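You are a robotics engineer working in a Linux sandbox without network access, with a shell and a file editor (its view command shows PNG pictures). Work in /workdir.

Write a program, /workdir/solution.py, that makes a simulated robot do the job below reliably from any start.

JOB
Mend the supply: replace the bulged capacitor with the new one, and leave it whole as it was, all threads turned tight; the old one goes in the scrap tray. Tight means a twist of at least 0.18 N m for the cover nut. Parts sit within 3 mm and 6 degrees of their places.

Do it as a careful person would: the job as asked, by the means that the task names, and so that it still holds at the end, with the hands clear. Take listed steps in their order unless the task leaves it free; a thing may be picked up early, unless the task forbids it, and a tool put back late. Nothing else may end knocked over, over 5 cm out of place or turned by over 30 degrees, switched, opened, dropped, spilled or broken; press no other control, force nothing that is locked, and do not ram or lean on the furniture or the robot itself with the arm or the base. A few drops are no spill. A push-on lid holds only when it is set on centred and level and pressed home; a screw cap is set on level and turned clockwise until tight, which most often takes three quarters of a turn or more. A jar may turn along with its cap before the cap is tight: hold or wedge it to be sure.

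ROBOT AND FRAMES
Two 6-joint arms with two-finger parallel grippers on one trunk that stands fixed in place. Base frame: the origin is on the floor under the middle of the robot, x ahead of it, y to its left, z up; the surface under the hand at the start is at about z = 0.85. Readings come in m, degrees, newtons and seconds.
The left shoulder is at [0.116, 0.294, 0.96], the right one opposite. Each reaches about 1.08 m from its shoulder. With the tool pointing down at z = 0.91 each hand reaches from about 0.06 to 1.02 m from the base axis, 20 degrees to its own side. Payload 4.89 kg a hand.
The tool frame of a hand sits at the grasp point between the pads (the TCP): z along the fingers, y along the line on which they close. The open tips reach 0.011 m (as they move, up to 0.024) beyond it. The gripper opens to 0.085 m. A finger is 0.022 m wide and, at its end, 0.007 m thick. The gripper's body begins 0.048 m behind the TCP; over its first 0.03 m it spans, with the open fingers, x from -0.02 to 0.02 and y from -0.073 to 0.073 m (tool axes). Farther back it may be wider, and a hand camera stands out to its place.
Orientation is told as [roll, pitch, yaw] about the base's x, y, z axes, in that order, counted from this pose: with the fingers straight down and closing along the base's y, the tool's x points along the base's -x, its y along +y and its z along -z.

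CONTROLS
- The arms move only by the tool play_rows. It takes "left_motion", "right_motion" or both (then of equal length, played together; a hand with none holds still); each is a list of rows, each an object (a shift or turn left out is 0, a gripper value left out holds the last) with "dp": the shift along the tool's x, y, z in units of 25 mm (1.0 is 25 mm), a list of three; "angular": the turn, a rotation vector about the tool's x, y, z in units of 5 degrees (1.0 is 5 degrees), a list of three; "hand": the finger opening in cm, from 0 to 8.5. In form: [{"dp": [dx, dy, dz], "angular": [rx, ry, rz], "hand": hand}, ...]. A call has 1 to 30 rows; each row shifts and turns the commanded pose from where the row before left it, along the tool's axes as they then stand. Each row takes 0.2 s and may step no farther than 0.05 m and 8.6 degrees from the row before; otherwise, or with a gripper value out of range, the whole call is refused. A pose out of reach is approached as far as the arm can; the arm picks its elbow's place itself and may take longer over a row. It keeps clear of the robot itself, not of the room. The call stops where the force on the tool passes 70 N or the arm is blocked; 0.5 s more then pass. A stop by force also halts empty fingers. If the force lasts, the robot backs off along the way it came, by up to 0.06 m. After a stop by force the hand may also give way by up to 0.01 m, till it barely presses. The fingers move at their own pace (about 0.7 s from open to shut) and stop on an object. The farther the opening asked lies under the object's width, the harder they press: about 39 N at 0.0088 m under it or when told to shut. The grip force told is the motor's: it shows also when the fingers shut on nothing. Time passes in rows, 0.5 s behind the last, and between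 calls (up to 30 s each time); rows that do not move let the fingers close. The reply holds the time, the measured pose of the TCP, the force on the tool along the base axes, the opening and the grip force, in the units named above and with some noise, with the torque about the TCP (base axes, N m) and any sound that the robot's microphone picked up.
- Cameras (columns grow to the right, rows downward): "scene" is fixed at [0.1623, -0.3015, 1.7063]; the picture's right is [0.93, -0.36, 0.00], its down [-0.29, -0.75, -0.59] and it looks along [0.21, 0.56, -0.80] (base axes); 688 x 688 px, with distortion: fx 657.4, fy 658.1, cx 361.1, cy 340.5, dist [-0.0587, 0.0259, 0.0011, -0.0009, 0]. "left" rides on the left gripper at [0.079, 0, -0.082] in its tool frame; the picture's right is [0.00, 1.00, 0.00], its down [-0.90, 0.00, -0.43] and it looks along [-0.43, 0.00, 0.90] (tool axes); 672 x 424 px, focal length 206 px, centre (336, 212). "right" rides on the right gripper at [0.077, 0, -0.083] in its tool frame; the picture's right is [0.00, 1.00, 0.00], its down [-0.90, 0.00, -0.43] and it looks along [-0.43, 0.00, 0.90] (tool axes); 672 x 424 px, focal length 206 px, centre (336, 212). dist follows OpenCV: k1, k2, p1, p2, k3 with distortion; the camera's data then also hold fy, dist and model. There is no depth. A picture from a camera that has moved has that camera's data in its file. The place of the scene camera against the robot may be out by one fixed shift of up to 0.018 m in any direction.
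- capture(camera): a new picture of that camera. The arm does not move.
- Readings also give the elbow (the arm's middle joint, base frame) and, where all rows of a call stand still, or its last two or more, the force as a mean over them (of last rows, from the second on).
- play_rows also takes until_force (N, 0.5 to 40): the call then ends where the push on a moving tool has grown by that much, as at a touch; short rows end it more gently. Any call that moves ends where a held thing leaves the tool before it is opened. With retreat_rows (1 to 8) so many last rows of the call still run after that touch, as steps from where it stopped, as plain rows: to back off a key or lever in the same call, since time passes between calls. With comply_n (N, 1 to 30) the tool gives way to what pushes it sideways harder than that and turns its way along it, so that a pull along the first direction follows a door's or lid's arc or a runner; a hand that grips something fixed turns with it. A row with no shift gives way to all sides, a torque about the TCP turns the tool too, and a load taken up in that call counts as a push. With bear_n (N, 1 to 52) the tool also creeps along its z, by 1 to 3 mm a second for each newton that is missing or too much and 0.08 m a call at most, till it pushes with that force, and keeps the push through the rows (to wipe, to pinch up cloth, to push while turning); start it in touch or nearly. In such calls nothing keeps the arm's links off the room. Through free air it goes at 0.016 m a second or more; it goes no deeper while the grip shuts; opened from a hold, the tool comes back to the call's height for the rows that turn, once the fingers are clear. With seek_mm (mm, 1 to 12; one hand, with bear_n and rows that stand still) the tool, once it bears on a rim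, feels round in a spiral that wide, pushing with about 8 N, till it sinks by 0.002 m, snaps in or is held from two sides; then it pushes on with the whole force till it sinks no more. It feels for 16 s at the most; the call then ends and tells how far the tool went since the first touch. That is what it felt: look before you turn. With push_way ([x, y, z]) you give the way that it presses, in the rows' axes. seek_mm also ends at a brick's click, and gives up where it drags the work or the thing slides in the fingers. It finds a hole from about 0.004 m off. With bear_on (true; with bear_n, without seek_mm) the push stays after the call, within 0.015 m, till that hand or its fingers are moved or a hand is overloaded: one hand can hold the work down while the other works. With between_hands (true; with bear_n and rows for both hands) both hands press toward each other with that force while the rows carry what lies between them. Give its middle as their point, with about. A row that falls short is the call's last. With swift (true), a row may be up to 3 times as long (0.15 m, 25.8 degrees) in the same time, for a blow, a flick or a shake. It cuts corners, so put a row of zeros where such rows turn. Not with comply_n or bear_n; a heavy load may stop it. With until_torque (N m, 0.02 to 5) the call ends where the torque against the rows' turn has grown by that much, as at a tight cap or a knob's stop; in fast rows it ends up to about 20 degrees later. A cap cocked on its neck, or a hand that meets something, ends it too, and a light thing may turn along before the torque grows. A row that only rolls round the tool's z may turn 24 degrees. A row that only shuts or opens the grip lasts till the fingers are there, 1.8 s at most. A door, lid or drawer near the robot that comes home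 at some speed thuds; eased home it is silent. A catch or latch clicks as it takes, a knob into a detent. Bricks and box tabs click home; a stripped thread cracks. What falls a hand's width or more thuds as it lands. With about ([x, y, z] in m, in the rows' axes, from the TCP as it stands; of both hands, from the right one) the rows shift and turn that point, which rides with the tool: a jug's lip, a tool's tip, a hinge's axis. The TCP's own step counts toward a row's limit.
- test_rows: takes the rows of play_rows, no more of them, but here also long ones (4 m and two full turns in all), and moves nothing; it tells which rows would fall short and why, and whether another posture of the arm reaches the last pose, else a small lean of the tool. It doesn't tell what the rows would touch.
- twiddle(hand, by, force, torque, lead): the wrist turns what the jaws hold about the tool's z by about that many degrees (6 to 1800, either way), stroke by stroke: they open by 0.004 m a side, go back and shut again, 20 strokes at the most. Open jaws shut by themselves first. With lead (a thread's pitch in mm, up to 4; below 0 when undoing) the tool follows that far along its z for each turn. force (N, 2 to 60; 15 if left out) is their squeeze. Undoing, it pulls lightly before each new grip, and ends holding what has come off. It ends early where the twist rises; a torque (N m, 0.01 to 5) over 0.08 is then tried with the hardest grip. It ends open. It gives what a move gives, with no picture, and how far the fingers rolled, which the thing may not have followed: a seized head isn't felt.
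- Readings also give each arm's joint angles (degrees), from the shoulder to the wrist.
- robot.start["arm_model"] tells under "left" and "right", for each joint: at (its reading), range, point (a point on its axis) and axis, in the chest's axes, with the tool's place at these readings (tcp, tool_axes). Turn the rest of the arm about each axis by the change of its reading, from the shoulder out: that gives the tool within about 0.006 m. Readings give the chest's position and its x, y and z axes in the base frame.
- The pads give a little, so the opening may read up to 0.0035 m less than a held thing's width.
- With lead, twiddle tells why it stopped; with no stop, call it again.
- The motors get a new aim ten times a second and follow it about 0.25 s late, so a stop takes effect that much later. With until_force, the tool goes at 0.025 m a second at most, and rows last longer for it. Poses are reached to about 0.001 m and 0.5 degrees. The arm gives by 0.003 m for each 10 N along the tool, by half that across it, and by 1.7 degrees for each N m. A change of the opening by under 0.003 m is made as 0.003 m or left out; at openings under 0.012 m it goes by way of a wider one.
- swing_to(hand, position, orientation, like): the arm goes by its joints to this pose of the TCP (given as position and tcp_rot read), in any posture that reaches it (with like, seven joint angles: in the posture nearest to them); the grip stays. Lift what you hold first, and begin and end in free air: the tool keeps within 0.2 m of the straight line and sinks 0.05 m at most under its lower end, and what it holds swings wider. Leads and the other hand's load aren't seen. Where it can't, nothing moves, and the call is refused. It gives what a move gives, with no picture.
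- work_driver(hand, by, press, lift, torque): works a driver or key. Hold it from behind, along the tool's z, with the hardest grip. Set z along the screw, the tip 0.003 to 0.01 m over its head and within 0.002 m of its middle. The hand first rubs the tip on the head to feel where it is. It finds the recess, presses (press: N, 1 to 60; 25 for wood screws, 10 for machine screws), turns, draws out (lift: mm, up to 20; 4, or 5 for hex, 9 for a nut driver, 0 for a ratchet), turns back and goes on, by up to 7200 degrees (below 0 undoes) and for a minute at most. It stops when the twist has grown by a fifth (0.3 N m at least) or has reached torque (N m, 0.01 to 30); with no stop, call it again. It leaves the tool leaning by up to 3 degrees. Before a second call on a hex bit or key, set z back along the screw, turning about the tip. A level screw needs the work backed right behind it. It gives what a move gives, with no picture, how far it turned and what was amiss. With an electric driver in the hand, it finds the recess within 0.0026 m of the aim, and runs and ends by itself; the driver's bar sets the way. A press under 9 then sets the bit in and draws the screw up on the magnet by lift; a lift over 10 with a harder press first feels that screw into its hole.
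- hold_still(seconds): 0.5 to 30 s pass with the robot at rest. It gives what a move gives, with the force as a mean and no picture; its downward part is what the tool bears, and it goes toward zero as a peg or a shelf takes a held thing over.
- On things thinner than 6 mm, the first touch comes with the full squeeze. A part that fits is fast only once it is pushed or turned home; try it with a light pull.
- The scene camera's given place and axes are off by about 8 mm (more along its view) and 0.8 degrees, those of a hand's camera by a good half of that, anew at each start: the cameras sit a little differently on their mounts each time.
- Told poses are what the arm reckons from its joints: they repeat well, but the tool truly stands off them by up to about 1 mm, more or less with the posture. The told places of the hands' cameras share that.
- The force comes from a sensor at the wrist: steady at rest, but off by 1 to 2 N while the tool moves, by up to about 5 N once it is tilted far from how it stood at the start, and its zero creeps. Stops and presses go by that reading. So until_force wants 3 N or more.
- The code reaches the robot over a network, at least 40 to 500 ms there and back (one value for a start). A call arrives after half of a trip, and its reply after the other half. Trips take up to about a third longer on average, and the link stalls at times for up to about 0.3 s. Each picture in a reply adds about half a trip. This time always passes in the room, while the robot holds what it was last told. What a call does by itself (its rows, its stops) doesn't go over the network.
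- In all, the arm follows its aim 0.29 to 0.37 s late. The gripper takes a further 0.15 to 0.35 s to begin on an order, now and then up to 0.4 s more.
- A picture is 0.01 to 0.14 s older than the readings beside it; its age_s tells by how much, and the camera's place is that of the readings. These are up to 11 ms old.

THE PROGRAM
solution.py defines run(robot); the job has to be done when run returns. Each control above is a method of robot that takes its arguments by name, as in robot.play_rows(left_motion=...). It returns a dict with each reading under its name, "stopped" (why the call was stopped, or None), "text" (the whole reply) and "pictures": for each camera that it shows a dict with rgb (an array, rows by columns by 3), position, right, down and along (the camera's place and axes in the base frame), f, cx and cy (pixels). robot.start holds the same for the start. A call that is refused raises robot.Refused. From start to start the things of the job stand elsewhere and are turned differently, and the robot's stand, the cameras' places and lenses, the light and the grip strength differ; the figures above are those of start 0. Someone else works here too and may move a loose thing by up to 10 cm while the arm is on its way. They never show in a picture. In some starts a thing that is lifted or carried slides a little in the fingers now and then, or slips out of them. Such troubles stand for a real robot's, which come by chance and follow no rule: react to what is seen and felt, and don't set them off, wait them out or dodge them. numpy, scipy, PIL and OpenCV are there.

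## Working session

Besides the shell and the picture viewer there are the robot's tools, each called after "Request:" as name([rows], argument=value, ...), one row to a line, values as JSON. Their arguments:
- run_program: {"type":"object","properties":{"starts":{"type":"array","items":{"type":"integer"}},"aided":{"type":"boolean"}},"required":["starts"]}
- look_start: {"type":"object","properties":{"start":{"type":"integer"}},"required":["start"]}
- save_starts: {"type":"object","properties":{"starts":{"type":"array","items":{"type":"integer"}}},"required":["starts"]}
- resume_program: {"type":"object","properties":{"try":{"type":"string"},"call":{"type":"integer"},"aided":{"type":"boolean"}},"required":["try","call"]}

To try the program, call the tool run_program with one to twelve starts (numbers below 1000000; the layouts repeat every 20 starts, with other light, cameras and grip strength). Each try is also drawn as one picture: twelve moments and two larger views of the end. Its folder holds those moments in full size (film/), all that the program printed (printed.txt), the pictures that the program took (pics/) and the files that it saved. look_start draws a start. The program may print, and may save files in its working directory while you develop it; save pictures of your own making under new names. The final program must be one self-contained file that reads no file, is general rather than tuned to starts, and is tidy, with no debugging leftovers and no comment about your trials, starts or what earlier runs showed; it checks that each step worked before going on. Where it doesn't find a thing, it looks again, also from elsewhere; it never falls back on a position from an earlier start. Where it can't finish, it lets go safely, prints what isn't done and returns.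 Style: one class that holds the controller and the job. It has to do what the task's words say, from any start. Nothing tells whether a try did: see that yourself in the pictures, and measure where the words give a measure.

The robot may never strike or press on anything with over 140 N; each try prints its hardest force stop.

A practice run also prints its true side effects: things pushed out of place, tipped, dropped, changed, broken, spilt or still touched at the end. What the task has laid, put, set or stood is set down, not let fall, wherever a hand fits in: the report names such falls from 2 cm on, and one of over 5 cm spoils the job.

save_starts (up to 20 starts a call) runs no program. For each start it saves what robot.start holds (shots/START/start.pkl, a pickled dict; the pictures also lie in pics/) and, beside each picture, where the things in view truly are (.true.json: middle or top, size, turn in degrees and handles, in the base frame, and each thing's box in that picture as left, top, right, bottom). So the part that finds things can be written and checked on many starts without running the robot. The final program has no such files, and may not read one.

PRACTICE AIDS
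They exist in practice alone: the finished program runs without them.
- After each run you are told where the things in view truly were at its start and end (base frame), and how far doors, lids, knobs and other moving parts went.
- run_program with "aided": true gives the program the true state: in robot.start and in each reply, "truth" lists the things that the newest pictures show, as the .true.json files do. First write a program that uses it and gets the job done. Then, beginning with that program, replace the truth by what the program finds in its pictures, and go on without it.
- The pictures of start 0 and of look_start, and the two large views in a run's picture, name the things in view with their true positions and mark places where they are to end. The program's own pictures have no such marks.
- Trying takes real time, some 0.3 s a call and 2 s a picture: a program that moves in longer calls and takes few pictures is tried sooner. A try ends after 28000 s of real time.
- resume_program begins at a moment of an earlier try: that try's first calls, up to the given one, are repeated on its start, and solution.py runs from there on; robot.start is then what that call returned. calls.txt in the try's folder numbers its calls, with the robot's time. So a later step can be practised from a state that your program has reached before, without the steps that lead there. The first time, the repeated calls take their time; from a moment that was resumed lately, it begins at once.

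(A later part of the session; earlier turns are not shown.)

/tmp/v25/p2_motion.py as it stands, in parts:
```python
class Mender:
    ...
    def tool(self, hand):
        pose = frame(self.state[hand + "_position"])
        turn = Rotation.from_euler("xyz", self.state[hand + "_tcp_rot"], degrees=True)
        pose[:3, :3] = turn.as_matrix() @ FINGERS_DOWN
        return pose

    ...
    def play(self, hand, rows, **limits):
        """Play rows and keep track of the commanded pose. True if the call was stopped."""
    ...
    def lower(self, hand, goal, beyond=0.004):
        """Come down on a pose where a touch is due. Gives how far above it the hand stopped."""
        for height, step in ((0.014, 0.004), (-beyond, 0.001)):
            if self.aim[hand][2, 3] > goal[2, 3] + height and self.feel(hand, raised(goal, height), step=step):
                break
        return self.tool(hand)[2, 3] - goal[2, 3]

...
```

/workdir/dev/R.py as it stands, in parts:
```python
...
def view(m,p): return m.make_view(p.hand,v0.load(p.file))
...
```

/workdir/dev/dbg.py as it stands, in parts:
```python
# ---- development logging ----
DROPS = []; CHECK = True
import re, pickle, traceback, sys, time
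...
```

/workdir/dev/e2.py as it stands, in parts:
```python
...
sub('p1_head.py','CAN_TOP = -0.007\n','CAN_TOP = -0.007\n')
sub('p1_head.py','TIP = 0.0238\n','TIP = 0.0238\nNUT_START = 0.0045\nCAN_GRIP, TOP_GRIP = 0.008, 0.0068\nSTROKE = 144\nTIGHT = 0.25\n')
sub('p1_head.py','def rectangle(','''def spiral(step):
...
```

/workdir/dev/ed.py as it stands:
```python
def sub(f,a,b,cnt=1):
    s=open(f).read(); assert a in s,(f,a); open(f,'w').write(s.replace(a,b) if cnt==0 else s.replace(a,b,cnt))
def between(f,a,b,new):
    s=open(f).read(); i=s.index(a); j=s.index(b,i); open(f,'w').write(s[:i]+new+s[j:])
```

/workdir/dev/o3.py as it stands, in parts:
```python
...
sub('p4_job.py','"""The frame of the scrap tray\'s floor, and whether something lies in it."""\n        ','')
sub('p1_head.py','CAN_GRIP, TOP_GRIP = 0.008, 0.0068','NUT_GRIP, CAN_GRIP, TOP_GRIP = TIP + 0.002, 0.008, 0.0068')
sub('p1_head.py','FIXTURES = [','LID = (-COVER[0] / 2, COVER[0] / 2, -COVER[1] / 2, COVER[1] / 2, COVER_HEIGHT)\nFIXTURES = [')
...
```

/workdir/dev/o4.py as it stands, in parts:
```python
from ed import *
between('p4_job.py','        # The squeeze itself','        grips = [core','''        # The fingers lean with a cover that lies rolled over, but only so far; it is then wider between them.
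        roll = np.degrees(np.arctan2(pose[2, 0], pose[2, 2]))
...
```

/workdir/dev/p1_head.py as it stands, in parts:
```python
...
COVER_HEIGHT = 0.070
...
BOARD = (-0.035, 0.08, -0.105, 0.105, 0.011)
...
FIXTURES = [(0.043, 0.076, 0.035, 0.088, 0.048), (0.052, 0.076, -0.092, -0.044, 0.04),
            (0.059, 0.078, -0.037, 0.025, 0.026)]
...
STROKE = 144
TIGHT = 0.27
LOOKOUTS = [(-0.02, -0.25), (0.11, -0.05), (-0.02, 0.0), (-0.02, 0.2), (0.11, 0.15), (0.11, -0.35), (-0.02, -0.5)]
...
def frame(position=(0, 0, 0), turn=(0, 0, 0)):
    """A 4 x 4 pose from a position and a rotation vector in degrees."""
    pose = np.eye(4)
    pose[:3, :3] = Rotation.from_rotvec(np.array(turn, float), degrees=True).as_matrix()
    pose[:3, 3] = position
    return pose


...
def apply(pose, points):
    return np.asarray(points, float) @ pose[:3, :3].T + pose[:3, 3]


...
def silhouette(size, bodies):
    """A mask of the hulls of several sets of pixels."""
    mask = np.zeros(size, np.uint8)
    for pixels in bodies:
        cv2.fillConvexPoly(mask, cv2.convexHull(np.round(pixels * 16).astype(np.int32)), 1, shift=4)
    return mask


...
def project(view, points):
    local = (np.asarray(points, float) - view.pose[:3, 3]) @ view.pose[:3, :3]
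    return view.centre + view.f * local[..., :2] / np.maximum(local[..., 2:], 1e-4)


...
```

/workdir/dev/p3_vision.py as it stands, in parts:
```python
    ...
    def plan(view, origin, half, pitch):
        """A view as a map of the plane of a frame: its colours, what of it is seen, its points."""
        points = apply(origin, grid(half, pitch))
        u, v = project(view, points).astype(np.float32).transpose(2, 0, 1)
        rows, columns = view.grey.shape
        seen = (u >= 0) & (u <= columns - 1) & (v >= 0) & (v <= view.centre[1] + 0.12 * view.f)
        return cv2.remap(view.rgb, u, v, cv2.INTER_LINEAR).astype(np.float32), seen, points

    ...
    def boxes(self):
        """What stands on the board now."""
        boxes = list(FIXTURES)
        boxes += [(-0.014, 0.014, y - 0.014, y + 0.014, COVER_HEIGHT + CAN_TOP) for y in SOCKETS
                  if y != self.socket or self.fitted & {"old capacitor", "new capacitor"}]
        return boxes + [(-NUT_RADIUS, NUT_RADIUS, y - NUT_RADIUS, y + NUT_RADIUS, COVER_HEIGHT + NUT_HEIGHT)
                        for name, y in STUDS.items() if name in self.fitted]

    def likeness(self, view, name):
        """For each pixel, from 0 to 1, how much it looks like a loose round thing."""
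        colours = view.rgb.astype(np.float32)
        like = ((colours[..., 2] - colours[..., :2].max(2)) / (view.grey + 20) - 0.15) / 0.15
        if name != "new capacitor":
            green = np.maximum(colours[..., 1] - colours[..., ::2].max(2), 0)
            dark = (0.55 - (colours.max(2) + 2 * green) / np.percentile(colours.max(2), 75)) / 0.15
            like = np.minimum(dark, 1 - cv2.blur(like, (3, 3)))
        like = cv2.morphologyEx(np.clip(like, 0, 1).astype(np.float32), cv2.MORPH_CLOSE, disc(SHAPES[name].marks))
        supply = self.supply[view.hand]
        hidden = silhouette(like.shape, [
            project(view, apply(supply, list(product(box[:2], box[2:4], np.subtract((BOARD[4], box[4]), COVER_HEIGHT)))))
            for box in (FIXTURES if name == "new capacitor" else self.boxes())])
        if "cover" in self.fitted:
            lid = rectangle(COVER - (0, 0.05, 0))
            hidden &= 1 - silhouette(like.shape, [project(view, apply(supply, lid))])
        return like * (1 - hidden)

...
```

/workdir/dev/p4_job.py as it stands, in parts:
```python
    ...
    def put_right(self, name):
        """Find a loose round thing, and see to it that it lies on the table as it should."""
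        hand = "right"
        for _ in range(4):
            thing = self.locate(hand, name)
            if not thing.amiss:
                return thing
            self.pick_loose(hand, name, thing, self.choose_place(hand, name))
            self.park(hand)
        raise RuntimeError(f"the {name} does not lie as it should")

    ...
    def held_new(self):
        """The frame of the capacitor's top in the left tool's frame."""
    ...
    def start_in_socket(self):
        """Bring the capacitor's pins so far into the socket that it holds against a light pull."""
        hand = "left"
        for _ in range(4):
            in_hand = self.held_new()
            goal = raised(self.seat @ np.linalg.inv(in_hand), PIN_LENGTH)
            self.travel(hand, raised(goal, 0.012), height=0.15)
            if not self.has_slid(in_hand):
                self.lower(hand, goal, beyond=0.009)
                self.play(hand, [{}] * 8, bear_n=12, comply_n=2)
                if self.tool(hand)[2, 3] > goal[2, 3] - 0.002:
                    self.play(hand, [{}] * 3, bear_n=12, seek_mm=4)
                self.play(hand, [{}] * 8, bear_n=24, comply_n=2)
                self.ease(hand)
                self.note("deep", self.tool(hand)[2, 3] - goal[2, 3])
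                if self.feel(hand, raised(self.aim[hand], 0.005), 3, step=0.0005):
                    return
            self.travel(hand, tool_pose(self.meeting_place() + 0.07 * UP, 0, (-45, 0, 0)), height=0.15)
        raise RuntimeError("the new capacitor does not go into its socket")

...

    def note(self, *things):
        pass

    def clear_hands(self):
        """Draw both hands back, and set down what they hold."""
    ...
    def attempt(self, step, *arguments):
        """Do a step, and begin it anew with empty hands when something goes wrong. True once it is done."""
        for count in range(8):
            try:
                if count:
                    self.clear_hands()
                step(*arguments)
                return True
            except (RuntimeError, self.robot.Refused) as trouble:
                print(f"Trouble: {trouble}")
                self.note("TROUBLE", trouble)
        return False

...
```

```bash
cd /workdir/dev; python3 - <<'E'
from ed import *
sub('p1_head.py','TIGHT = 0.27','TIGHT = 0.25')
sub('p4_job.py','''                self.lower(hand, goal, beyond=0.009)
                self.play(hand, [{}] * 8, bear_n=12, comply_n=2)
                if self.tool(hand)[2, 3] > goal[2, 3] - 0.002:
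                    self.play(hand, [{}] * 3, bear_n=12, seek_mm=4)
''','''                # Pins that have met their holes are already a little below the socket's face at the first touch.
                if self.lower(hand, goal, beyond=0.009) > -0.0005 or count:
                    self.play(hand, [{}] * 3, bear_n=12, seek_mm=2 + count)
''')
sub('p4_job.py','''        for _ in range(4):
            in_hand = self.held_new()''','''        for count in range(4):
            in_hand = self.held_new()''')
sub('p4_job.py','except (RuntimeError, self.robot.Refused) as trouble:','except (RuntimeError, ValueError, cv2.error, self.robot.Refused) as trouble:')
sub('dbg.py','CHECK = True','CHECK = False')
E
cat > build.sh <<'E'
#!/bin/bash
cd /workdir/dev
cat p1_head.py p2_motion.py p3_vision.py p4_job.py > ../solution.py
if [ "$1" = dbg ]; then cat dbg.py >> ../solution.py; else
python3 - <<'P'
import re
s=open('../solution.py').read()
s=s.replace('    def note(self, *things):\n        pass\n\n','')
s=re.sub(r'(?m)^ *self\.note\(.*\n','',s)
open('../solution.py','w').write(s)
P
fi
python3 -m py_compile ../solution.py && python3 -m pyflakes ../solution.py 2>/dev/null; wc -l ../solution.py
E
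./build.sh; awk 'length>120{print FILENAME":"FNR": "$0}' ../solution.py; grep -n "note\|show6" ../solution.py; python3 - <<'E'
import re,ast
s=open('/workdir/solution.py').read(); t=ast.parse(s)
names=[n.name for n in ast.walk(t) if isinstance(n,ast.FunctionDef)]+[x.id for n in t.body if isinstance(n,ast.Assign) for x in ast.walk(n) if isinstance(x,ast.Name) and isinstance(x.ctx,ast.Store)]
print([n for n in names if len(re.findall(r'\b'+n+r'\b',s))<2])
for f in ast.walk(t):
    if isinstance(f,ast.FunctionDef):
        st={x.id for x in ast.walk(f) if isinstance(x,ast.Name) and isinstance(x.ctx,ast.Store)}|{a.arg for a in f.args.args}; ld={x.id for x in ast.walk(f) if isinstance(x,ast.Name) and isinstance(x.ctx,ast.Load)}
        if st-ld-{'_'}: print(f.name,st-ld)
E
```

```text
1364 ../solution.py
../solution.py:596:             project(view, apply(supply, list(product(box[:2], box[2:4], np.subtract((BOARD[4], box[4]), COVER_HEIGHT)))))
../solution.py:610:         peaks = (score >= cv2.dilate(score, np.ones((41, 41), np.uint8))) & (score > 0.25) & (points[..., 0] > self.edge)
../solution.py:615:         found = [(np.linalg.norm((point - near)[:2]) - 0.3 * worth, point) for point, worth in zip(points[peaks], score[peaks])
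../solution.py:716:         fits = roomy & (cv2.erode(free, np.ones([int(2 * size / pitch) | 1 for size in half], np.uint8), borderValue=0) > 0)
../solution.py:792:             wide = np.interp(back, (0, 0.02, 0.045, 0.075), np.append(opening / 2 + np.array([0.009, 0.013, 0.034]), 0.074))
../solution.py:1035:         """Lift the cover, if possible by its middle and the same way round each time. Gives its pose in the tool's frame."""
376:        """Take hold of a thing, and note how to set it down: the TCP's height then, a free spot, the lean."""
698:        """Find a place with bare table round it on a hand's side of the supply. Also notes the table's
['__init__']
plan {'rows'}
```

```bash
cd /workdir/dev; python3 - <<'E'
from ed import *
V='p3_vision.py'; J='p4_job.py'
sub(V,'''        rows, columns = view.grey.shape
        seen = (u >= 0) & (u <= columns - 1) & (v >= 0) & (v <= view.centre[1] + 0.12 * view.f)
''','''        above_fingers = v <= view.centre[1] + 0.12 * view.f
        seen = (u >= 0) & (u <= view.grey.shape[1] - 1) & (v >= 0) & above_fingers
''')
between(V,'        supply = self.supply[view.hand]\n        hidden','        if "cover" in self.fitted:\n            lid','''        supply = self.supply[view.hand]
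        corners = [list(product(box[:2], box[2:4], (BOARD[4] - COVER_HEIGHT, box[4] - COVER_HEIGHT)))
                   for box in (FIXTURES if name == "new capacitor" else self.boxes())]
        hidden = silhouette(like.shape, project(view, apply(supply, corners)))
''')
sub(V,'''        peaks = (score >= cv2.dilate(score, np.ones((41, 41), np.uint8))) & (score > 0.25) & (points[..., 0] > self.edge)
''','''        peaks = (score >= cv2.dilate(score, np.ones((41, 41), np.uint8))) & (score > 0.25)
        peaks &= points[..., 0] > self.edge
''')
sub(V,'''        found = [(np.linalg.norm((point - near)[:2]) - 0.3 * worth, point) for point, worth in zip(points[peaks], score[peaks])
''','''        found = [(np.linalg.norm((point - near)[:2]) - 0.3 * worth, point)
                 for point, worth in zip(points[peaks], score[peaks])
''')
sub(V,'''        fits = roomy & (cv2.erode(free, np.ones([int(2 * size / pitch) | 1 for size in half], np.uint8), borderValue=0) > 0)
''','''        footprint = np.ones([int(2 * size / pitch) | 1 for size in half], np.uint8)
        fits = roomy & (cv2.erode(free, footprint, borderValue=0) > 0)
''')
sub(J,'''            wide = np.interp(back, (0, 0.02, 0.045, 0.075), np.append(opening / 2 + np.array([0.009, 0.013, 0.034]), 0.074))
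''','''            wide = np.interp(back, (0, 0.02, 0.045, 0.075), (*np.add(opening / 2, (0.009, 0.013, 0.034)), 0.074))
''')
sub(J,'"""Lift the cover, if possible by its middle and the same way round each time. Gives its pose in the tool\'s frame."""','"""Lift the cover, at best by its middle and the same way round each time. Gives its pose in the tool."""')
E
./build.sh dbg; awk 'length>120{print FILENAME":"FNR": "$0}' p?_*.py | grep -v self.note; timeout 300 python3 t9.py '035_start70' | cut -c1-110
```

```text
1462 ../solution.py
035 70 new c T 90 -> 90 0.0 {0: 0.17, 27: 0.23, 70: 0.44, 90: 0.55} [1.9 1.6 0.4] 2.4
035 70 left  T 0 -> 0 0.0 {0: 0.74, 45: 0.59, 90: 0.43, 180: 0.43} [-0.1  0.1  0.6] 2.0
035 70 right T 0 -> 0 0.0 {0: 0.77, 45: 0.61, 90: 0.44, 180: 0.41} [-0.6  0.2  0.6] 2.0
```

```bash
cd /workdir/dev
./build.sh; cp ../solution.py final_a.py
```

```text
1367 ../solution.py
```

Request:
run_program(starts=[100,101,102,103,104,105,106,107,108,109])

```text
start 100: the program ran to its end; ended at 893 s after 377 calls; force stops 0; side effects: none; picture: runs/036_start100/film.png
truly, at the start (base frame, m): capacitor cover middle [0.366, 0.06, 0.908], turned -90.0 degrees; smoothing capacitor middle [0.366, 0.106, 0.89], turned -90.0 degrees; new capacitor middle [0.284, -0.046, 0.862], turned -28.0 degrees; cover nut middle [0.366, 0.142, 0.928], turned -90.0 degrees; cover nut middle [0.366, -0.022, 0.928], turned -90.0 degrees; scrap tray top [0.428, 0.281, 0.854], turned 121.0 degrees; tester cover middle [0.564, -0.078, 0.92], turned to -0.0 degrees (shut 0.0, open 100.0); tester start key middle [0.558, -0.165, 0.902], slid to -0.0 (shut 0.0, open 0.002); print key middle [0.581, 0.335, 0.907], slid to -0.0 (shut 0.0, open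 0.002); parts scale tare button middle [0.539, 0.045, 0.869], slid to -0.0 (shut 0.0, open 0.002); tester switch middle [0.555, -0.213, 0.908], slid to 0.0 (shut 0.0, open 0.014); printer switch middle [0.583, 0.267, 0.913], slid to 0.0 (shut 0.0, open 0.014); tester dial middle [0.618, -0.175, 0.909], turned to 0.0 degrees (shut 0.0, open 120.0); capacitor tester middle [0.61, -0.14, 0.9], turned -90.0 degrees; small foam holder middle [0.364, -0.144, 0.86], turned -83.0 degrees; 1000 microfarad 16 volt radial capacitor middle [0.57, 0.449, 0.86], turned 16.0 degrees
truly, at the end (base frame, m): capacitor cover middle [0.366, 0.06, 0.908], turned -90.0 degrees; smoothing capacitor middle [0.366, 0.106, 0.89], turned -90.0 degrees; new capacitor middle [0.366, 0.06, 0.89], turned -90.0 degrees; smoothing capacitor middle [0.366, 0.014, 0.89], turned -90.0 degrees; cover nut middle [0.366, 0.142, 0.928], turned -59.0 degrees; cover nut middle [0.366, -0.022, 0.928], turned -68.0 degrees; bulged capacitor middle [0.42, 0.295, 0.867], turned -149.0 degrees; scrap tray top [0.427, 0.282, 0.854], turned 121.0 degrees; print key middle [0.581, 0.335, 0.907], slid to -0.0 (shut 0.0, open 0.002); 1000 microfarad 16 volt radial capacitor middle [0.57, 0.475, 0.86], turned 8.0 degrees; 1000 microfarad 16 volt radial capacitor middle [0.57, 0.501, 0.86], turned 0.0 degrees; 1000 microfarad 16 volt radial capacitor middle [0.57, 0.449, 0.86], turned 16.0 degrees; reject tray middle [0.57, 0.475, 0.861], turned -90.0 degrees; printer switch middle [0.583, 0.267, 0.913], slid to 0.0 (shut 0.0, open 0.014); scrap tray middle [0.427, 0.282, 0.863], turned 121.0 degrees; printer lid middle [0.653, 0.3, 0.908], turned to -0.0 degrees (shut 0.0, open 100.0)
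truly, parts that move: tester cover turns from 0 (shut) to 100 (open) degrees: -0 at the start, -0 to -0 on the way, -0 at the end; tester start key slides from 0 (shut) to 2 (open) mm: -0 at the start, -0 to -0 on the way, -0 at the end; print key slides from 0 (shut) to 2 (open) mm: -0 at the start, -0 to -0 on the way, -0 at the end; parts scale tare button slides from 0 (shut) to 2 (open) mm: -0 at the start, -0 to -0 on the way, -0 at the end; tester switch slides from 0 (shut) to 14 (open) mm: 0 at the start, 0 to 0 on the way, 0 at the end; printer switch slides from 0 (shut) to 14 (open) mm: 0 at the start, 0 to 0 on the way, 0 at the end; tester dial turns from 0 (shut) to 120 (open) degrees: 0 at the start, 0 to 0 on the way, 0 at the end; printer lid turns from 0 (shut) to 100 (open) degrees: -0 at the start, -0 to -0 on the way, -0 at the end
Done.

start 101: the program ran to its end; ended at 738 s after 370 calls; force stops 0; side effects: none; picture: runs/036_start101/film.png
truly, at the start (base frame, m): capacitor cover middle [0.416, -0.04, 0.908], turned -90.0 degrees; smoothing capacitor middle [0.416, 0.006, 0.89], turned -90.0 degrees; new capacitor middle [0.329, -0.119, 0.862], turned -139.0 degrees; smoothing capacitor middle [0.416, -0.086, 0.89], turned -90.0 degrees; cover nut middle [0.416, 0.042, 0.928], turned -90.0 degrees; cover nut middle [0.416, -0.122, 0.928], turned -90.0 degrees; bulged capacitor middle [0.416, -0.04, 0.89], turned -90.0 degrees; scrap tray top [0.489, 0.191, 0.854], turned -111.0 degrees; printer switch middle [0.633, 0.167, 0.913], slid to 0.0 (shut 0.0, open 0.014); print key middle [0.631, 0.235, 0.907], slid to -0.0 (shut 0.0, open 0.002); scrap tray middle [0.489, 0.191, 0.863], turned -111.0 degrees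; printer lid middle [0.703, 0.2, 0.908], turned to -0.0 degrees (shut 0.0, open 100.0); label printer middle [0.661, 0.2, 0.877], turned -90.0 degrees; label roll middle [0.706, 0.2, 0.885], turned -90.0 degrees; tester cover middle [0.614, -0.178, 0.92], turned to -0.0 degrees (shut 0.0, open 100.0); 1000 microfarad 16 volt radial capacitor middle [0.62, 0.349, 0.86], turned 16.0 degrees
truly, at the end (base frame, m): capacitor cover middle [0.415, -0.04, 0.908], turned -90.0 degrees; smoothing capacitor middle [0.416, 0.006, 0.89], turned -90.0 degrees; new capacitor middle [0.416, -0.04, 0.89], turned -90.0 degrees; smoothing capacitor middle [0.416, -0.086, 0.89], turned -90.0 degrees; cover nut middle [0.416, 0.042, 0.928], turned -51.0 degrees; cover nut middle [0.416, -0.122, 0.928], turned 121.0 degrees; bulged capacitor middle [0.495, 0.209, 0.867], turned -21.0 degrees; scrap tray top [0.489, 0.191, 0.854], turned -111.0 degrees; tester switch middle [0.605, -0.313, 0.908], slid to 0.0 (shut 0.0, open 0.014); 1000 microfarad 16 volt radial capacitor middle [0.62, 0.401, 0.86], turned 0.0 degrees; 1000 microfarad 16 volt radial capacitor middle [0.62, 0.375, 0.86], turned 8.0 degrees; reject tray middle [0.62, 0.375, 0.861], turned -90.0 degrees; lot card middle [0.62, 0.57, 0.85], turned -90.0 degrees; 1000 microfarad 16 volt radial capacitor middle [0.62, 0.349, 0.86], turned 16.0 degrees; tester start key middle [0.608, -0.265, 0.902], slid to -0.0 (shut 0.0, open 0.002); tester dial middle [0.668, -0.275, 0.909], turned to 0.0 degrees (shut 0.0, open 120.0)
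truly, parts that move: printer switch slides from 0 (shut) to 14 (open) mm: 0 at the start, 0 to 0 on the way, 0 at the end; print key slides from 0 (shut) to 2 (open) mm: -0 at the start, -0 to -0 on the way, -0 at the end; printer lid turns from 0 (shut) to 100 (open) degrees: -0 at the start, -0 to -0 on the way, -0 at the end; tester cover turns from 0 (shut) to 100 (open) degrees: -0 at the start, -0 to -0 on the way, -0 at the end; tester start key slides from 0 (shut) to 2 (open) mm: -0 at the start, -0 to -0 on the way, -0 at the end; tester switch slides from 0 (shut) to 14 (open) mm: 0 at the start, 0 to 0 on the way, 0 at the end; tester dial turns from 0 (shut) to 120 (open) degrees: 0 at the start, 0 to 0 on the way, 0 at the end; parts scale tare button slides from 0 (shut) to 2 (open) mm: -0 at the start, -0 to -0 on the way, -0 at the end
Done.

start 102: the program ran to its end; ended at 879 s after 380 calls; force stops 0; side effects: none; picture: runs/036_start102/film.png
truly, at the start (base frame, m): capacitor cover middle [0.416, 0.06, 0.908], turned -90.0 degrees; smoothing capacitor middle [0.416, 0.106, 0.89], turned -90.0 degrees; new capacitor middle [0.498, -0.141, 0.862], turned -98.0 degrees; smoothing capacitor middle [0.416, 0.014, 0.89], turned -90.0 degrees; cover nut middle [0.416, 0.142, 0.928], turned -90.0 degrees; cover nut middle [0.416, -0.022, 0.928], turned -90.0 degrees; bulged capacitor middle [0.416, 0.06, 0.89], turned -90.0 degrees; scrap tray top [0.432, 0.282, 0.854], turned -66.0 degrees; print key middle [0.631, 0.335, 0.907], slid to -0.0 (shut 0.0, open 0.002); printer switch middle [0.633, 0.267, 0.913], slid to 0.0 (shut 0.0, open 0.014); scrap tray middle [0.432, 0.282, 0.863], turned -66.0 degrees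; tester cover middle [0.614, -0.078, 0.92], turned to -0.0 degrees (shut 0.0, open 100.0); tester switch middle [0.605, -0.213, 0.908], slid to 0.0 (shut 0.0, open 0.014); tester start key middle [0.608, -0.165, 0.902], slid to -0.0 (shut 0.0, open 0.002); tester dial middle [0.668, -0.175, 0.909], turned to 0.0 degrees (shut 0.0, open 120.0); printer lid middle [0.703, 0.3, 0.908], turned to -0.0 degrees (shut 0.0, open 100.0)
truly, at the end (base frame, m): capacitor cover middle [0.416, 0.061, 0.908], turned -90.0 degrees; smoothing capacitor middle [0.416, 0.106, 0.89], turned -90.0 degrees; new capacitor middle [0.416, 0.06, 0.89], turned -90.0 degrees; smoothing capacitor middle [0.416, 0.014, 0.89], turned -90.0 degrees; cover nut middle [0.416, 0.142, 0.928], turned -57.0 degrees; cover nut middle [0.416, -0.022, 0.928], turned -159.0 degrees; bulged capacitor middle [0.427, 0.291, 0.867], turned -156.0 degrees; scrap tray top [0.432, 0.283, 0.854], turned -66.0 degrees; 1000 microfarad 16 volt radial capacitor middle [0.62, 0.475, 0.86], turned 8.0 degrees; print key middle [0.631, 0.335, 0.907], slid to -0.0 (shut 0.0, open 0.002); 1000 microfarad 16 volt radial capacitor middle [0.62, 0.501, 0.86], turned 0.0 degrees; 1000 microfarad 16 volt radial capacitor middle [0.62, 0.449, 0.86], turned 16.0 degrees; reject tray middle [0.62, 0.475, 0.861], turned -90.0 degrees; scrap tray middle [0.432, 0.283, 0.863], turned -66.0 degrees; printer switch middle [0.633, 0.267, 0.913], slid to 0.0 (shut 0.0, open 0.014); tester switch middle [0.605, -0.213, 0.908], slid to 0.0 (shut 0.0, open 0.014)
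truly, parts that move: print key slides from 0 (shut) to 2 (open) mm: -0 at the start, -0 to -0 on the way, -0 at the end; printer switch slides from 0 (shut) to 14 (open) mm: 0 at the start, 0 to 0 on the way, 0 at the end; tester cover turns from 0 (shut) to 100 (open) degrees: -0 at the start, -0 to -0 on the way, -0 at the end; tester switch slides from 0 (shut) to 14 (open) mm: 0 at the start, 0 to 0 on the way, 0 at the end; tester start key slides from 0 (shut) to 2 (open) mm: -0 at the start, -0 to -0 on the way, -0 at the end; tester dial turns from 0 (shut) to 120 (open) degrees: 0 at the start, 0 to 0 on the way, 0 at the end; printer lid turns from 0 (shut) to 100 (open) degrees: -0 at the start, -0 to -0 on the way, -0 at the end; parts scale tare button slides from 0 (shut) to 2 (open) mm: -0 at the start, -0 to -0 on the way, -0 at the end
Done.

start 103: the program ran to its end; ended at 889 s after 436 calls; force stops 0; side effects: none; picture: runs/036_start103/film.png
truly, at the start (base frame, m): capacitor cover middle [0.466, -0.04, 0.908], turned -90.0 degrees; smoothing capacitor middle [0.466, 0.006, 0.89], turned -90.0 degrees; new capacitor middle [0.391, -0.075, 0.862], turned -80.0 degrees; smoothing capacitor middle [0.466, -0.086, 0.89], turned -90.0 degrees; cover nut middle [0.466, 0.042, 0.928], turned -90.0 degrees; cover nut middle [0.466, -0.122, 0.928], turned -90.0 degrees; bulged capacitor middle [0.466, -0.04, 0.89], turned -90.0 degrees; scrap tray top [0.513, 0.139, 0.854], turned -6.0 degrees; print key middle [0.681, 0.235, 0.907], slid to -0.0 (shut 0.0, open 0.002); printer switch middle [0.683, 0.167, 0.913], slid to 0.0 (shut 0.0, open 0.014); scrap tray middle [0.513, 0.139, 0.863], turned -6.0 degrees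; small foam holder middle [0.49, -0.254, 0.86], turned -79.0 degrees; tester switch middle [0.655, -0.313, 0.908], slid to 0.0 (shut 0.0, open 0.014); tester cover middle [0.664, -0.178, 0.92], turned to -0.0 degrees (shut 0.0, open 100.0); tester start key middle [0.658, -0.265, 0.902], slid to -0.0 (shut 0.0, open 0.002); tester dial middle [0.718, -0.275, 0.909], turned to 0.0 degrees (shut 0.0, open 120.0)
truly, at the end (base frame, m): capacitor cover middle [0.465, -0.04, 0.908], turned -90.0 degrees; smoothing capacitor middle [0.466, 0.006, 0.89], turned -90.0 degrees; new capacitor middle [0.466, -0.04, 0.89], turned -90.0 degrees; smoothing capacitor middle [0.466, -0.086, 0.89], turned -90.0 degrees; cover nut middle [0.466, 0.042, 0.928], turned 127.0 degrees; cover nut middle [0.466, -0.122, 0.928], turned -153.0 degrees; bulged capacitor middle [0.541, 0.137, 0.867], turned 84.0 degrees; scrap tray top [0.513, 0.139, 0.854], turned -6.0 degrees; tester switch middle [0.655, -0.313, 0.908], slid to 0.0 (shut 0.0, open 0.014); small foam holder middle [0.49, -0.254, 0.86], turned -79.0 degrees; 1000 microfarad 16 volt radial capacitor middle [0.67, 0.375, 0.86], turned 8.0 degrees; reject tray middle [0.67, 0.375, 0.861], turned -90.0 degrees; 1000 microfarad 16 volt radial capacitor middle [0.67, 0.349, 0.86], turned 16.0 degrees; tester start key middle [0.658, -0.265, 0.902], slid to -0.0 (shut 0.0, open 0.002); tester dial middle [0.718, -0.275, 0.909], turned to 0.0 degrees (shut 0.0, open 120.0); print key middle [0.681, 0.235, 0.907], slid to -0.0 (shut 0.0, open 0.002)
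truly, parts that move: print key slides from 0 (shut) to 2 (open) mm: -0 at the start, -0 to -0 on the way, -0 at the end; printer switch slides from 0 (shut) to 14 (open) mm: 0 at the start, 0 to 0 on the way, 0 at the end; tester switch slides from 0 (shut) to 14 (open) mm: 0 at the start, 0 to 0 on the way, 0 at the end; tester cover turns from 0 (shut) to 100 (open) degrees: -0 at the start, -0 to -0 on the way, -0 at the end; tester start key slides from 0 (shut) to 2 (open) mm: -0 at the start, -0 to -0 on the way, -0 at the end; tester dial turns from 0 (shut) to 120 (open) degrees: 0 at the start, 0 to 0 on the way, 0 at the end; parts scale tare button slides from 0 (shut) to 2 (open) mm: -0 at the start, -0 to -0 on the way, -0 at the end; printer lid turns from 0 (shut) to 100 (open) degrees: -0 at the start, -0 to -0 on the way, -0 at the end
Trouble: the new capacitor is no longer where it was
Done.

start 104: the program ran to its end; ended at 885 s after 379 calls; force stops 0; side effects: none; picture: runs/036_start104/film.png
truly, at the start (base frame, m): capacitor cover middle [0.416, -0.04, 0.908], turned -90.0 degrees; smoothing capacitor middle [0.416, 0.006, 0.89], turned -90.0 degrees; new capacitor middle [0.343, -0.178, 0.862], turned -16.0 degrees; smoothing capacitor middle [0.416, -0.086, 0.89], turned -90.0 degrees; cover nut middle [0.416, 0.042, 0.928], turned -90.0 degrees; cover nut middle [0.416, -0.122, 0.928], turned -90.0 degrees; bulged capacitor middle [0.416, -0.04, 0.89], turned -90.0 degrees; scrap tray top [0.472, 0.145, 0.854], turned -90.0 degrees; tester cover middle [0.614, -0.178, 0.92], turned to -0.0 degrees (shut 0.0, open 100.0); tester start key middle [0.608, -0.265, 0.902], slid to -0.0 (shut 0.0, open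 0.002); tester switch middle [0.605, -0.313, 0.908], slid to 0.0 (shut 0.0, open 0.014); tester dial middle [0.668, -0.275, 0.909], turned to 0.0 degrees (shut 0.0, open 120.0); small foam holder middle [0.501, -0.257, 0.86], turned -77.0 degrees; capacitor tester middle [0.66, -0.24, 0.9], turned -90.0 degrees; parts scale tare button middle [0.589, -0.055, 0.869], slid to -0.0 (shut 0.0, open 0.002); printer switch middle [0.633, 0.167, 0.913], slid to 0.0 (shut 0.0, open 0.014)
truly, at the end (base frame, m): capacitor cover middle [0.416, -0.041, 0.908], turned -90.0 degrees; smoothing capacitor middle [0.416, 0.006, 0.89], turned -90.0 degrees; new capacitor middle [0.416, -0.04, 0.89], turned -90.0 degrees; smoothing capacitor middle [0.416, -0.086, 0.89], turned -90.0 degrees; cover nut middle [0.416, 0.042, 0.928], turned -51.0 degrees; cover nut middle [0.416, -0.122, 0.928], turned 180.0 degrees; bulged capacitor middle [0.481, 0.134, 0.867], turned 176.0 degrees; scrap tray top [0.471, 0.144, 0.854], turned -90.0 degrees; tester switch middle [0.605, -0.313, 0.908], slid to 0.0 (shut 0.0, open 0.014); 1000 microfarad 16 volt radial capacitor middle [0.62, 0.375, 0.86], turned 8.0 degrees; reject tray middle [0.62, 0.375, 0.861], turned -90.0 degrees; 1000 microfarad 16 volt radial capacitor middle [0.62, 0.349, 0.86], turned 16.0 degrees; tester start key middle [0.608, -0.265, 0.902], slid to -0.0 (shut 0.0, open 0.002); small foam holder middle [0.501, -0.257, 0.86], turned -77.0 degrees; tester dial middle [0.668, -0.275, 0.909], turned to 0.0 degrees (shut 0.0, open 120.0); print key middle [0.631, 0.235, 0.907], slid to -0.0 (shut 0.0, open 0.002)
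truly, parts that move: tester cover turns from 0 (shut) to 100 (open) degrees: -0 at the start, -0 to -0 on the way, -0 at the end; tester start key slides from 0 (shut) to 2 (open) mm: -0 at the start, -0 to -0 on the way, -0 at the end; tester switch slides from 0 (shut) to 14 (open) mm: 0 at the start, 0 to 0 on the way, 0 at the end; tester dial turns from 0 (shut) to 120 (open) degrees: 0 at the start, 0 to 0 on the way, 0 at the end; parts scale tare button slides from 0 (shut) to 2 (open) mm: -0 at the start, -0 to -0 on the way, -0 at the end; printer switch slides from 0 (shut) to 14 (open) mm: 0 at the start, 0 to 0 on the way, 0 at the end; print key slides from 0 (shut) to 2 (open) mm: -0 at the start, -0 to -0 on the way, -0 at the end; printer lid turns from 0 (shut) to 100 (open) degrees: -0 at the start, -0 to -0 on the way, -0 at the end
Done.

start 105: the program ran to its end; ended at 761 s after 386 calls; force stops 0; side effects: none; picture: runs/036_start105/film.png
truly, at the start (base frame, m): capacitor cover middle [0.466, -0.04, 0.908], turned -90.0 degrees; smoothing capacitor middle [0.466, 0.006, 0.89], turned -90.0 degrees; new capacitor middle [0.567, -0.188, 0.862], turned -77.0 degrees; smoothing capacitor middle [0.466, -0.086, 0.89], turned -90.0 degrees; cover nut middle [0.466, 0.042, 0.928], turned -90.0 degrees; cover nut middle [0.466, -0.122, 0.928], turned -90.0 degrees; bulged capacitor middle [0.466, -0.04, 0.89], turned -90.0 degrees; scrap tray top [0.496, 0.161, 0.854], turned -99.0 degrees; tester cover middle [0.664, -0.178, 0.92], turned to -0.0 degrees (shut 0.0, open 100.0); tester start key middle [0.658, -0.265, 0.902], slid to -0.0 (shut 0.0, open 0.002); print key middle [0.681, 0.235, 0.907], slid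 to -0.0 (shut 0.0, open 0.002); small foam holder middle [0.494, -0.248, 0.86], turned -74.0 degrees; scrap tray middle [0.496, 0.161, 0.863], turned -99.0 degrees; printer switch middle [0.683, 0.167, 0.913], slid to 0.0 (shut 0.0, open 0.014); tester switch middle [0.655, -0.313, 0.908], slid to 0.0 (shut 0.0, open 0.014); tester dial middle [0.718, -0.275, 0.909], turned to 0.0 degrees (shut 0.0, open 120.0)
truly, at the end (base frame, m): capacitor cover middle [0.466, -0.04, 0.908], turned -90.0 degrees; smoothing capacitor middle [0.466, 0.006, 0.89], turned -90.0 degrees; new capacitor middle [0.466, -0.04, 0.89], turned -90.0 degrees; smoothing capacitor middle [0.466, -0.086, 0.89], turned -90.0 degrees; cover nut middle [0.466, 0.042, 0.928], turned -54.0 degrees; cover nut middle [0.466, -0.122, 0.928], turned 117.0 degrees; bulged capacitor middle [0.493, 0.136, 0.867], turned 170.0 degrees; scrap tray top [0.496, 0.161, 0.854], turned -100.0 degrees; tester switch middle [0.655, -0.313, 0.908], slid to 0.0 (shut 0.0, open 0.014); small foam holder middle [0.494, -0.248, 0.86], turned -74.0 degrees; reject tray middle [0.67, 0.375, 0.861], turned -90.0 degrees; 1000 microfarad 16 volt radial capacitor middle [0.67, 0.349, 0.86], turned 16.0 degrees; tester start key middle [0.658, -0.265, 0.902], slid to -0.0 (shut 0.0, open 0.002); tester dial middle [0.718, -0.275, 0.909], turned to 0.0 degrees (shut 0.0, open 120.0); print key middle [0.681, 0.235, 0.907], slid to -0.0 (shut 0.0, open 0.002); scrap tray middle [0.496, 0.161, 0.863], turned -100.0 degrees
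truly, parts that move: tester cover turns from 0 (shut) to 100 (open) degrees: -0 at the start, -0 to -0 on the way, -0 at the end; tester start key slides from 0 (shut) to 2 (open) mm: -0 at the start, -0 to -0 on the way, -0 at the end; print key slides from 0 (shut) to 2 (open) mm: -0 at the start, -0 to -0 on the way, -0 at the end; printer switch slides from 0 (shut) to 14 (open) mm: 0 at the start, 0 to 0 on the way, 0 at the end; tester switch slides from 0 (shut) to 14 (open) mm: 0 at the start, 0 to 0 on the way, 0 at the end; tester dial turns from 0 (shut) to 120 (open) degrees: 0 at the start, 0 to 0 on the way, 0 at the end; parts scale tare button slides from 0 (shut) to 2 (open) mm: -0 at the start, -0 to -0 on the way, -0 at the end; printer lid turns from 0 (shut) to 100 (open) degrees: -0 at the start, -0 to -0 on the way, -0 at the end
Done.

start 106: the program ran to its end; ended at 774 s after 370 calls; force stops 0; side effects: none; picture: runs/036_start106/film.png
truly, at the start (base frame, m): capacitor cover middle [0.316, 0.06, 0.908], turned -90.0 degrees; smoothing capacitor middle [0.316, 0.106, 0.89], turned -90.0 degrees; new capacitor middle [0.25, -0.042, 0.862], turned -135.0 degrees; smoothing capacitor middle [0.316, 0.014, 0.89], turned -90.0 degrees; cover nut middle [0.316, 0.142, 0.928], turned -90.0 degrees; cover nut middle [0.316, -0.022, 0.928], turned -90.0 degrees; bulged capacitor middle [0.316, 0.06, 0.89], turned -90.0 degrees; scrap tray top [0.358, 0.311, 0.854], turned -114.0 degrees; print key middle [0.531, 0.335, 0.907], slid to -0.0 (shut 0.0, open 0.002); tester cover middle [0.514, -0.078, 0.92], turned to -0.0 degrees (shut 0.0, open 100.0); 1000 microfarad 16 volt radial capacitor middle [0.52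, 0.449, 0.86], turned 16.0 degrees; 1000 microfarad 16 volt radial capacitor middle [0.52, 0.475, 0.86], turned 8.0 degrees; printer lid middle [0.603, 0.3, 0.908], turned to -0.0 degrees (shut 0.0, open 100.0); reject tray middle [0.52, 0.475, 0.861], turned -90.0 degrees; printer switch middle [0.533, 0.267, 0.913], slid to 0.0 (shut 0.0, open 0.014); 1000 microfarad 16 volt radial capacitor middle [0.52, 0.501, 0.86], turned 0.0 degrees
truly, at the end (base frame, m): capacitor cover middle [0.317, 0.06, 0.908], turned -90.0 degrees; smoothing capacitor middle [0.316, 0.106, 0.89], turned -90.0 degrees; new capacitor middle [0.316, 0.06, 0.89], turned -90.0 degrees; smoothing capacitor middle [0.316, 0.014, 0.89], turned -90.0 degrees; cover nut middle [0.316, 0.142, 0.928], turned -58.0 degrees; cover nut middle [0.316, -0.022, 0.928], turned -64.0 degrees; bulged capacitor middle [0.369, 0.334, 0.867], turned 156.0 degrees; scrap tray top [0.358, 0.312, 0.854], turned -114.0 degrees; print key middle [0.531, 0.335, 0.907], slid to -0.0 (shut 0.0, open 0.002); 1000 microfarad 16 volt radial capacitor middle [0.52, 0.475, 0.86], turned 8.0 degrees; 1000 microfarad 16 volt radial capacitor middle [0.52, 0.501, 0.86], turned 0.0 degrees; 1000 microfarad 16 volt radial capacitor middle [0.52, 0.449, 0.86], turned 16.0 degrees; reject tray middle [0.52, 0.475, 0.861], turned -90.0 degrees; printer switch middle [0.533, 0.267, 0.913], slid to 0.0 (shut 0.0, open 0.014); printer lid middle [0.603, 0.3, 0.908], turned to -0.0 degrees (shut 0.0, open 100.0); weighing tray middle [0.625, 0.475, 0.861], turned -90.0 degrees
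truly, parts that move: print key slides from 0 (shut) to 2 (open) mm: -0 at the start, -0 to -0 on the way, -0 at the end; tester cover turns from 0 (shut) to 100 (open) degrees: -0 at the start, -0 to -0 on the way, -0 at the end; printer lid turns from 0 (shut) to 100 (open) degrees: -0 at the start, -0 to -0 on the way, -0 at the end; printer switch slides from 0 (shut) to 14 (open) mm: 0 at the start, 0 to 0 on the way, 0 at the end; parts scale tare button slides from 0 (shut) to 2 (open) mm: -0 at the start, -0 to -0 on the way, -0 at the end; tester start key slides from 0 (shut) to 2 (open) mm: -0 at the start, -0 to -0 on the way, -0 at the end; tester switch slides from 0 (shut) to 14 (open) mm: 0 at the start, 0 to 0 on the way, 0 at the end; tester dial turns from 0 (shut) to 120 (open) degrees: 0 at the start, 0 to 0 on the way, 0 at the end
Done.

start 107: the program ran to its end; ended at 838 s after 403 calls; force stops 1, the hardest at 70 N; side effects: none; picture: runs/036_start107/film.png
truly, at the start (base frame, m): capacitor cover middle [0.366, 0.01, 0.908], turned -90.0 degrees; smoothing capacitor middle [0.366, 0.056, 0.89], turned -90.0 degrees; new capacitor middle [0.369, -0.213, 0.862], turned -53.0 degrees; smoothing capacitor middle [0.366, -0.036, 0.89], turned -90.0 degrees; cover nut middle [0.366, 0.092, 0.928], turned -90.0 degrees; cover nut middle [0.366, -0.072, 0.928], turned -90.0 degrees; bulged capacitor middle [0.366, 0.01, 0.89], turned -90.0 degrees; scrap tray top [0.348, 0.245, 0.854], turned -74.0 degrees; tester cover middle [0.564, -0.128, 0.92], turned to -0.0 degrees (shut 0.0, open 100.0); tester start key middle [0.558, -0.215, 0.902], slid to -0.0 (shut 0.0, open 0.002); tester switch middle [0.555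, -0.263, 0.908], slid to 0.0 (shut 0.0, open 0.014); tester dial middle [0.618, -0.225, 0.909], turned to 0.0 degrees (shut 0.0, open 120.0); printer switch middle [0.583, 0.217, 0.913], slid to 0.0 (shut 0.0, open 0.014); capacitor tester middle [0.61, -0.19, 0.9], turned -90.0 degrees; print key middle [0.581, 0.285, 0.907], slid to -0.0 (shut 0.0, open 0.002); printer lid middle [0.653, 0.25, 0.908], turned to -0.0 degrees (shut 0.0, open 100.0)
truly, at the end (base frame, m): capacitor cover middle [0.366, 0.01, 0.908], turned -90.0 degrees; smoothing capacitor middle [0.366, 0.056, 0.89], turned -90.0 degrees; new capacitor middle [0.366, 0.01, 0.89], turned -90.0 degrees; smoothing capacitor middle [0.366, -0.036, 0.89], turned -90.0 degrees; cover nut middle [0.366, 0.092, 0.928], turned -56.0 degrees; cover nut middle [0.366, -0.072, 0.928], turned 121.0 degrees; bulged capacitor middle [0.346, 0.255, 0.867], turned 15.0 degrees; scrap tray top [0.348, 0.246, 0.854], turned -74.0 degrees; 1000 microfarad 16 volt radial capacitor middle [0.57, 0.425, 0.86], turned 8.0 degrees; reject tray middle [0.57, 0.425, 0.861], turned -90.0 degrees; 1000 microfarad 16 volt radial capacitor middle [0.57, 0.399, 0.86], turned 16.0 degrees; print key middle [0.581, 0.285, 0.907], slid to -0.0 (shut 0.0, open 0.002); tester switch middle [0.555, -0.263, 0.908], slid to 0.0 (shut 0.0, open 0.014); rubber stamp middle [0.69, 0.55, 0.889], turned -90.0 degrees; weighing tray middle [0.675, 0.425, 0.861], turned -90.0 degrees; printer switch middle [0.583, 0.217, 0.913], slid to 0.0 (shut 0.0, open 0.014)
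truly, parts that move: tester cover turns from 0 (shut) to 100 (open) degrees: -0 at the start, -0 to -0 on the way, -0 at the end; tester start key slides from 0 (shut) to 2 (open) mm: -0 at the start, -0 to -0 on the way, -0 at the end; tester switch slides from 0 (shut) to 14 (open) mm: 0 at the start, 0 to 0 on the way, 0 at the end; tester dial turns from 0 (shut) to 120 (open) degrees: 0 at the start, 0 to 0 on the way, 0 at the end; printer switch slides from 0 (shut) to 14 (open) mm: 0 at the start, 0 to 0 on the way, 0 at the end; print key slides from 0 (shut) to 2 (open) mm: -0 at the start, -0 to -0 on the way, -0 at the end; printer lid turns from 0 (shut) to 100 (open) degrees: -0 at the start, -0 to -0 on the way, -0 at the end; parts scale tare button slides from 0 (shut) to 2 (open) mm: -0 at the start, -0 to -0 on the way, -0 at the end
Done.

start 108: the program ran to its end; ended at 797 s after 396 calls; force stops 0; side effects: none; picture: runs/036_start108/film.png
truly, at the start (base frame, m): capacitor cover middle [0.466, 0.01, 0.908], turned -90.0 degrees; smoothing capacitor middle [0.466, 0.056, 0.89], turned -90.0 degrees; new capacitor middle [0.456, -0.234, 0.862], turned 175.0 degrees; smoothing capacitor middle [0.466, -0.036, 0.89], turned -90.0 degrees; cover nut middle [0.466, 0.092, 0.928], turned -90.0 degrees; cover nut middle [0.466, -0.072, 0.928], turned -90.0 degrees; bulged capacitor middle [0.466, 0.01, 0.89], turned -90.0 degrees; scrap tray top [0.463, 0.216, 0.854], turned -74.0 degrees; tester cover middle [0.664, -0.128, 0.92], turned to -0.0 degrees (shut 0.0, open 100.0); tester switch middle [0.655, -0.263, 0.908], slid to 0.0 (shut 0.0, open 0.014); tester start key middle [0.658, -0.215, 0.902],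 slid to -0.0 (shut 0.0, open 0.002); small foam holder middle [0.566, -0.202, 0.86], turned -117.0 degrees; tester dial middle [0.718, -0.225, 0.909], turned to 0.0 degrees (shut 0.0, open 120.0); capacitor tester middle [0.71, -0.19, 0.9], turned -90.0 degrees; scrap tray middle [0.463, 0.216, 0.863], turned -74.0 degrees; parts scale tare button middle [0.639, -0.005, 0.869], slid to -0.0 (shut 0.0, open 0.002)
truly, at the end (base frame, m): capacitor cover middle [0.465, 0.01, 0.908], turned -90.0 degrees; smoothing capacitor middle [0.466, 0.056, 0.89], turned -90.0 degrees; new capacitor middle [0.466, 0.01, 0.89], turned -90.0 degrees; smoothing capacitor middle [0.466, -0.036, 0.89], turned -90.0 degrees; cover nut middle [0.466, 0.092, 0.928], turned -51.0 degrees; cover nut middle [0.466, -0.072, 0.928], turned 123.0 degrees; bulged capacitor middle [0.459, 0.23, 0.867], turned 15.0 degrees; scrap tray top [0.462, 0.216, 0.854], turned -74.0 degrees; 1000 microfarad 16 volt radial capacitor middle [0.67, 0.425, 0.86], turned 8.0 degrees; reject tray middle [0.67, 0.425, 0.861], turned -90.0 degrees; 1000 microfarad 16 volt radial capacitor middle [0.67, 0.399, 0.86], turned 16.0 degrees; tester switch middle [0.655, -0.263, 0.908], slid to 0.0 (shut 0.0, open 0.014); print key middle [0.681, 0.285, 0.907], slid to -0.0 (shut 0.0, open 0.002); scrap tray middle [0.462, 0.216, 0.863], turned -74.0 degrees; small foam holder middle [0.566, -0.202, 0.86], turned -117.0 degrees; tester start key middle [0.658, -0.215, 0.902], slid to -0.0 (shut 0.0, open 0.002)
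truly, parts that move: tester cover turns from 0 (shut) to 100 (open) degrees: -0 at the start, -0 to -0 on the way, -0 at the end; tester switch slides from 0 (shut) to 14 (open) mm: 0 at the start, 0 to 0 on the way, 0 at the end; tester start key slides from 0 (shut) to 2 (open) mm: -0 at the start, -0 to -0 on the way, -0 at the end; tester dial turns from 0 (shut) to 120 (open) degrees: 0 at the start, 0 to 0 on the way, 0 at the end; parts scale tare button slides from 0 (shut) to 2 (open) mm: -0 at the start, -0 to -0 on the way, -0 at the end; print key slides from 0 (shut) to 2 (open) mm: -0 at the start, -0 to -0 on the way, -0 at the end; printer switch slides from 0 (shut) to 14 (open) mm: 0 at the start, 0 to 0 on the way, 0 at the end; printer lid turns from 0 (shut) to 100 (open) degrees: -0 at the start, -0 to -0 on the way, -0 at the end
Trouble: the left nut is no longer where it was
Done.

start 109: the program ran to its end; ended at 809 s after 379 calls; force stops 0; side effects: none; picture: runs/036_start109/film.png
truly, at the start (base frame, m): capacitor cover middle [0.516, -0.04, 0.908], turned -90.0 degrees; smoothing capacitor middle [0.516, 0.006, 0.89], turned -90.0 degrees; new capacitor middle [0.609, -0.204, 0.862], turned 147.0 degrees; smoothing capacitor middle [0.516, -0.086, 0.89], turned -90.0 degrees; cover nut middle [0.516, 0.042, 0.928], turned -90.0 degrees; cover nut middle [0.516, -0.122, 0.928], turned -90.0 degrees; bulged capacitor middle [0.516, -0.04, 0.89], turned -90.0 degrees; scrap tray top [0.526, 0.169, 0.854], turned -90.0 degrees; scrap tray middle [0.526, 0.169, 0.863], turned -90.0 degrees; printer switch middle [0.733, 0.167, 0.913], slid to 0.0 (shut 0.0, open 0.014); print key middle [0.731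, 0.235, 0.907], slid to -0.0 (shut 0.0, open 0.002); small foam holder middle [0.492, -0.238, 0.86], turned -109.0 degrees; label printer middle [0.761, 0.2, 0.877], turned -90.0 degrees; printer lid middle [0.803, 0.2, 0.908], turned to -0.0 degrees (shut 0.0, open 100.0); 1000 microfarad 16 volt radial capacitor middle [0.72, 0.349, 0.86], turned 16.0 degrees; 1000 microfarad 16 volt radial capacitor middle [0.72, 0.375, 0.86], turned 8.0 degrees
truly, at the end (base frame, m): capacitor cover middle [0.516, -0.041, 0.908], turned -90.0 degrees; smoothing capacitor middle [0.516, 0.006, 0.89], turned -90.0 degrees; new capacitor middle [0.516, -0.04, 0.89], turned -90.0 degrees; smoothing capacitor middle [0.516, -0.086, 0.89], turned -90.0 degrees; cover nut middle [0.516, 0.042, 0.928], turned 118.0 degrees; cover nut middle [0.516, -0.122, 0.928], turned 115.0 degrees; bulged capacitor middle [0.526, 0.181, 0.867], turned -180.0 degrees; scrap tray top [0.526, 0.17, 0.854], turned -90.0 degrees; small foam holder middle [0.492, -0.238, 0.86], turned -109.0 degrees; tester switch middle [0.705, -0.313, 0.908], slid to 0.0 (shut 0.0, open 0.014); 1000 microfarad 16 volt radial capacitor middle [0.72, 0.401, 0.86], turned 0.0 degrees; 1000 microfarad 16 volt radial capacitor middle [0.72, 0.375, 0.86], turned 8.0 degrees; reject tray middle [0.72, 0.375, 0.861], turned -90.0 degrees; lot card middle [0.72, 0.57, 0.85], turned -90.0 degrees; 1000 microfarad 16 volt radial capacitor middle [0.72, 0.349, 0.86], turned 16.0 degrees; tester start key middle [0.708, -0.265, 0.902], slid to -0.0 (shut 0.0, open 0.002)
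truly, parts that move: printer switch slides from 0 (shut) to 14 (open) mm: 0 at the start, 0 to 0 on the way, 0 at the end; print key slides from 0 (shut) to 2 (open) mm: -0 at the start, -0 to -0 on the way, -0 at the end; printer lid turns from 0 (shut) to 100 (open) degrees: -0 at the start, -0 to -0 on the way, -0 at the end; tester cover turns from 0 (shut) to 100 (open) degrees: -0 at the start, -0 to -0 on the way, -0 at the end; tester start key slides from 0 (shut) to 2 (open) mm: -0 at the start, -0 to -0 on the way, -0 at the end; tester switch slides from 0 (shut) to 14 (open) mm: 0 at the start, 0 to 0 on the way, 0 at the end; parts scale tare button slides from 0 (shut) to 2 (open) mm: -0 at the start, -0 to -0 on the way, -0 at the end; tester dial turns from 0 (shut) to 120 (open) degrees: 0 at the start, 0 to 0 on the way, 0 at the end
Trouble: the left hand did not get to where it was sent
Done.
```

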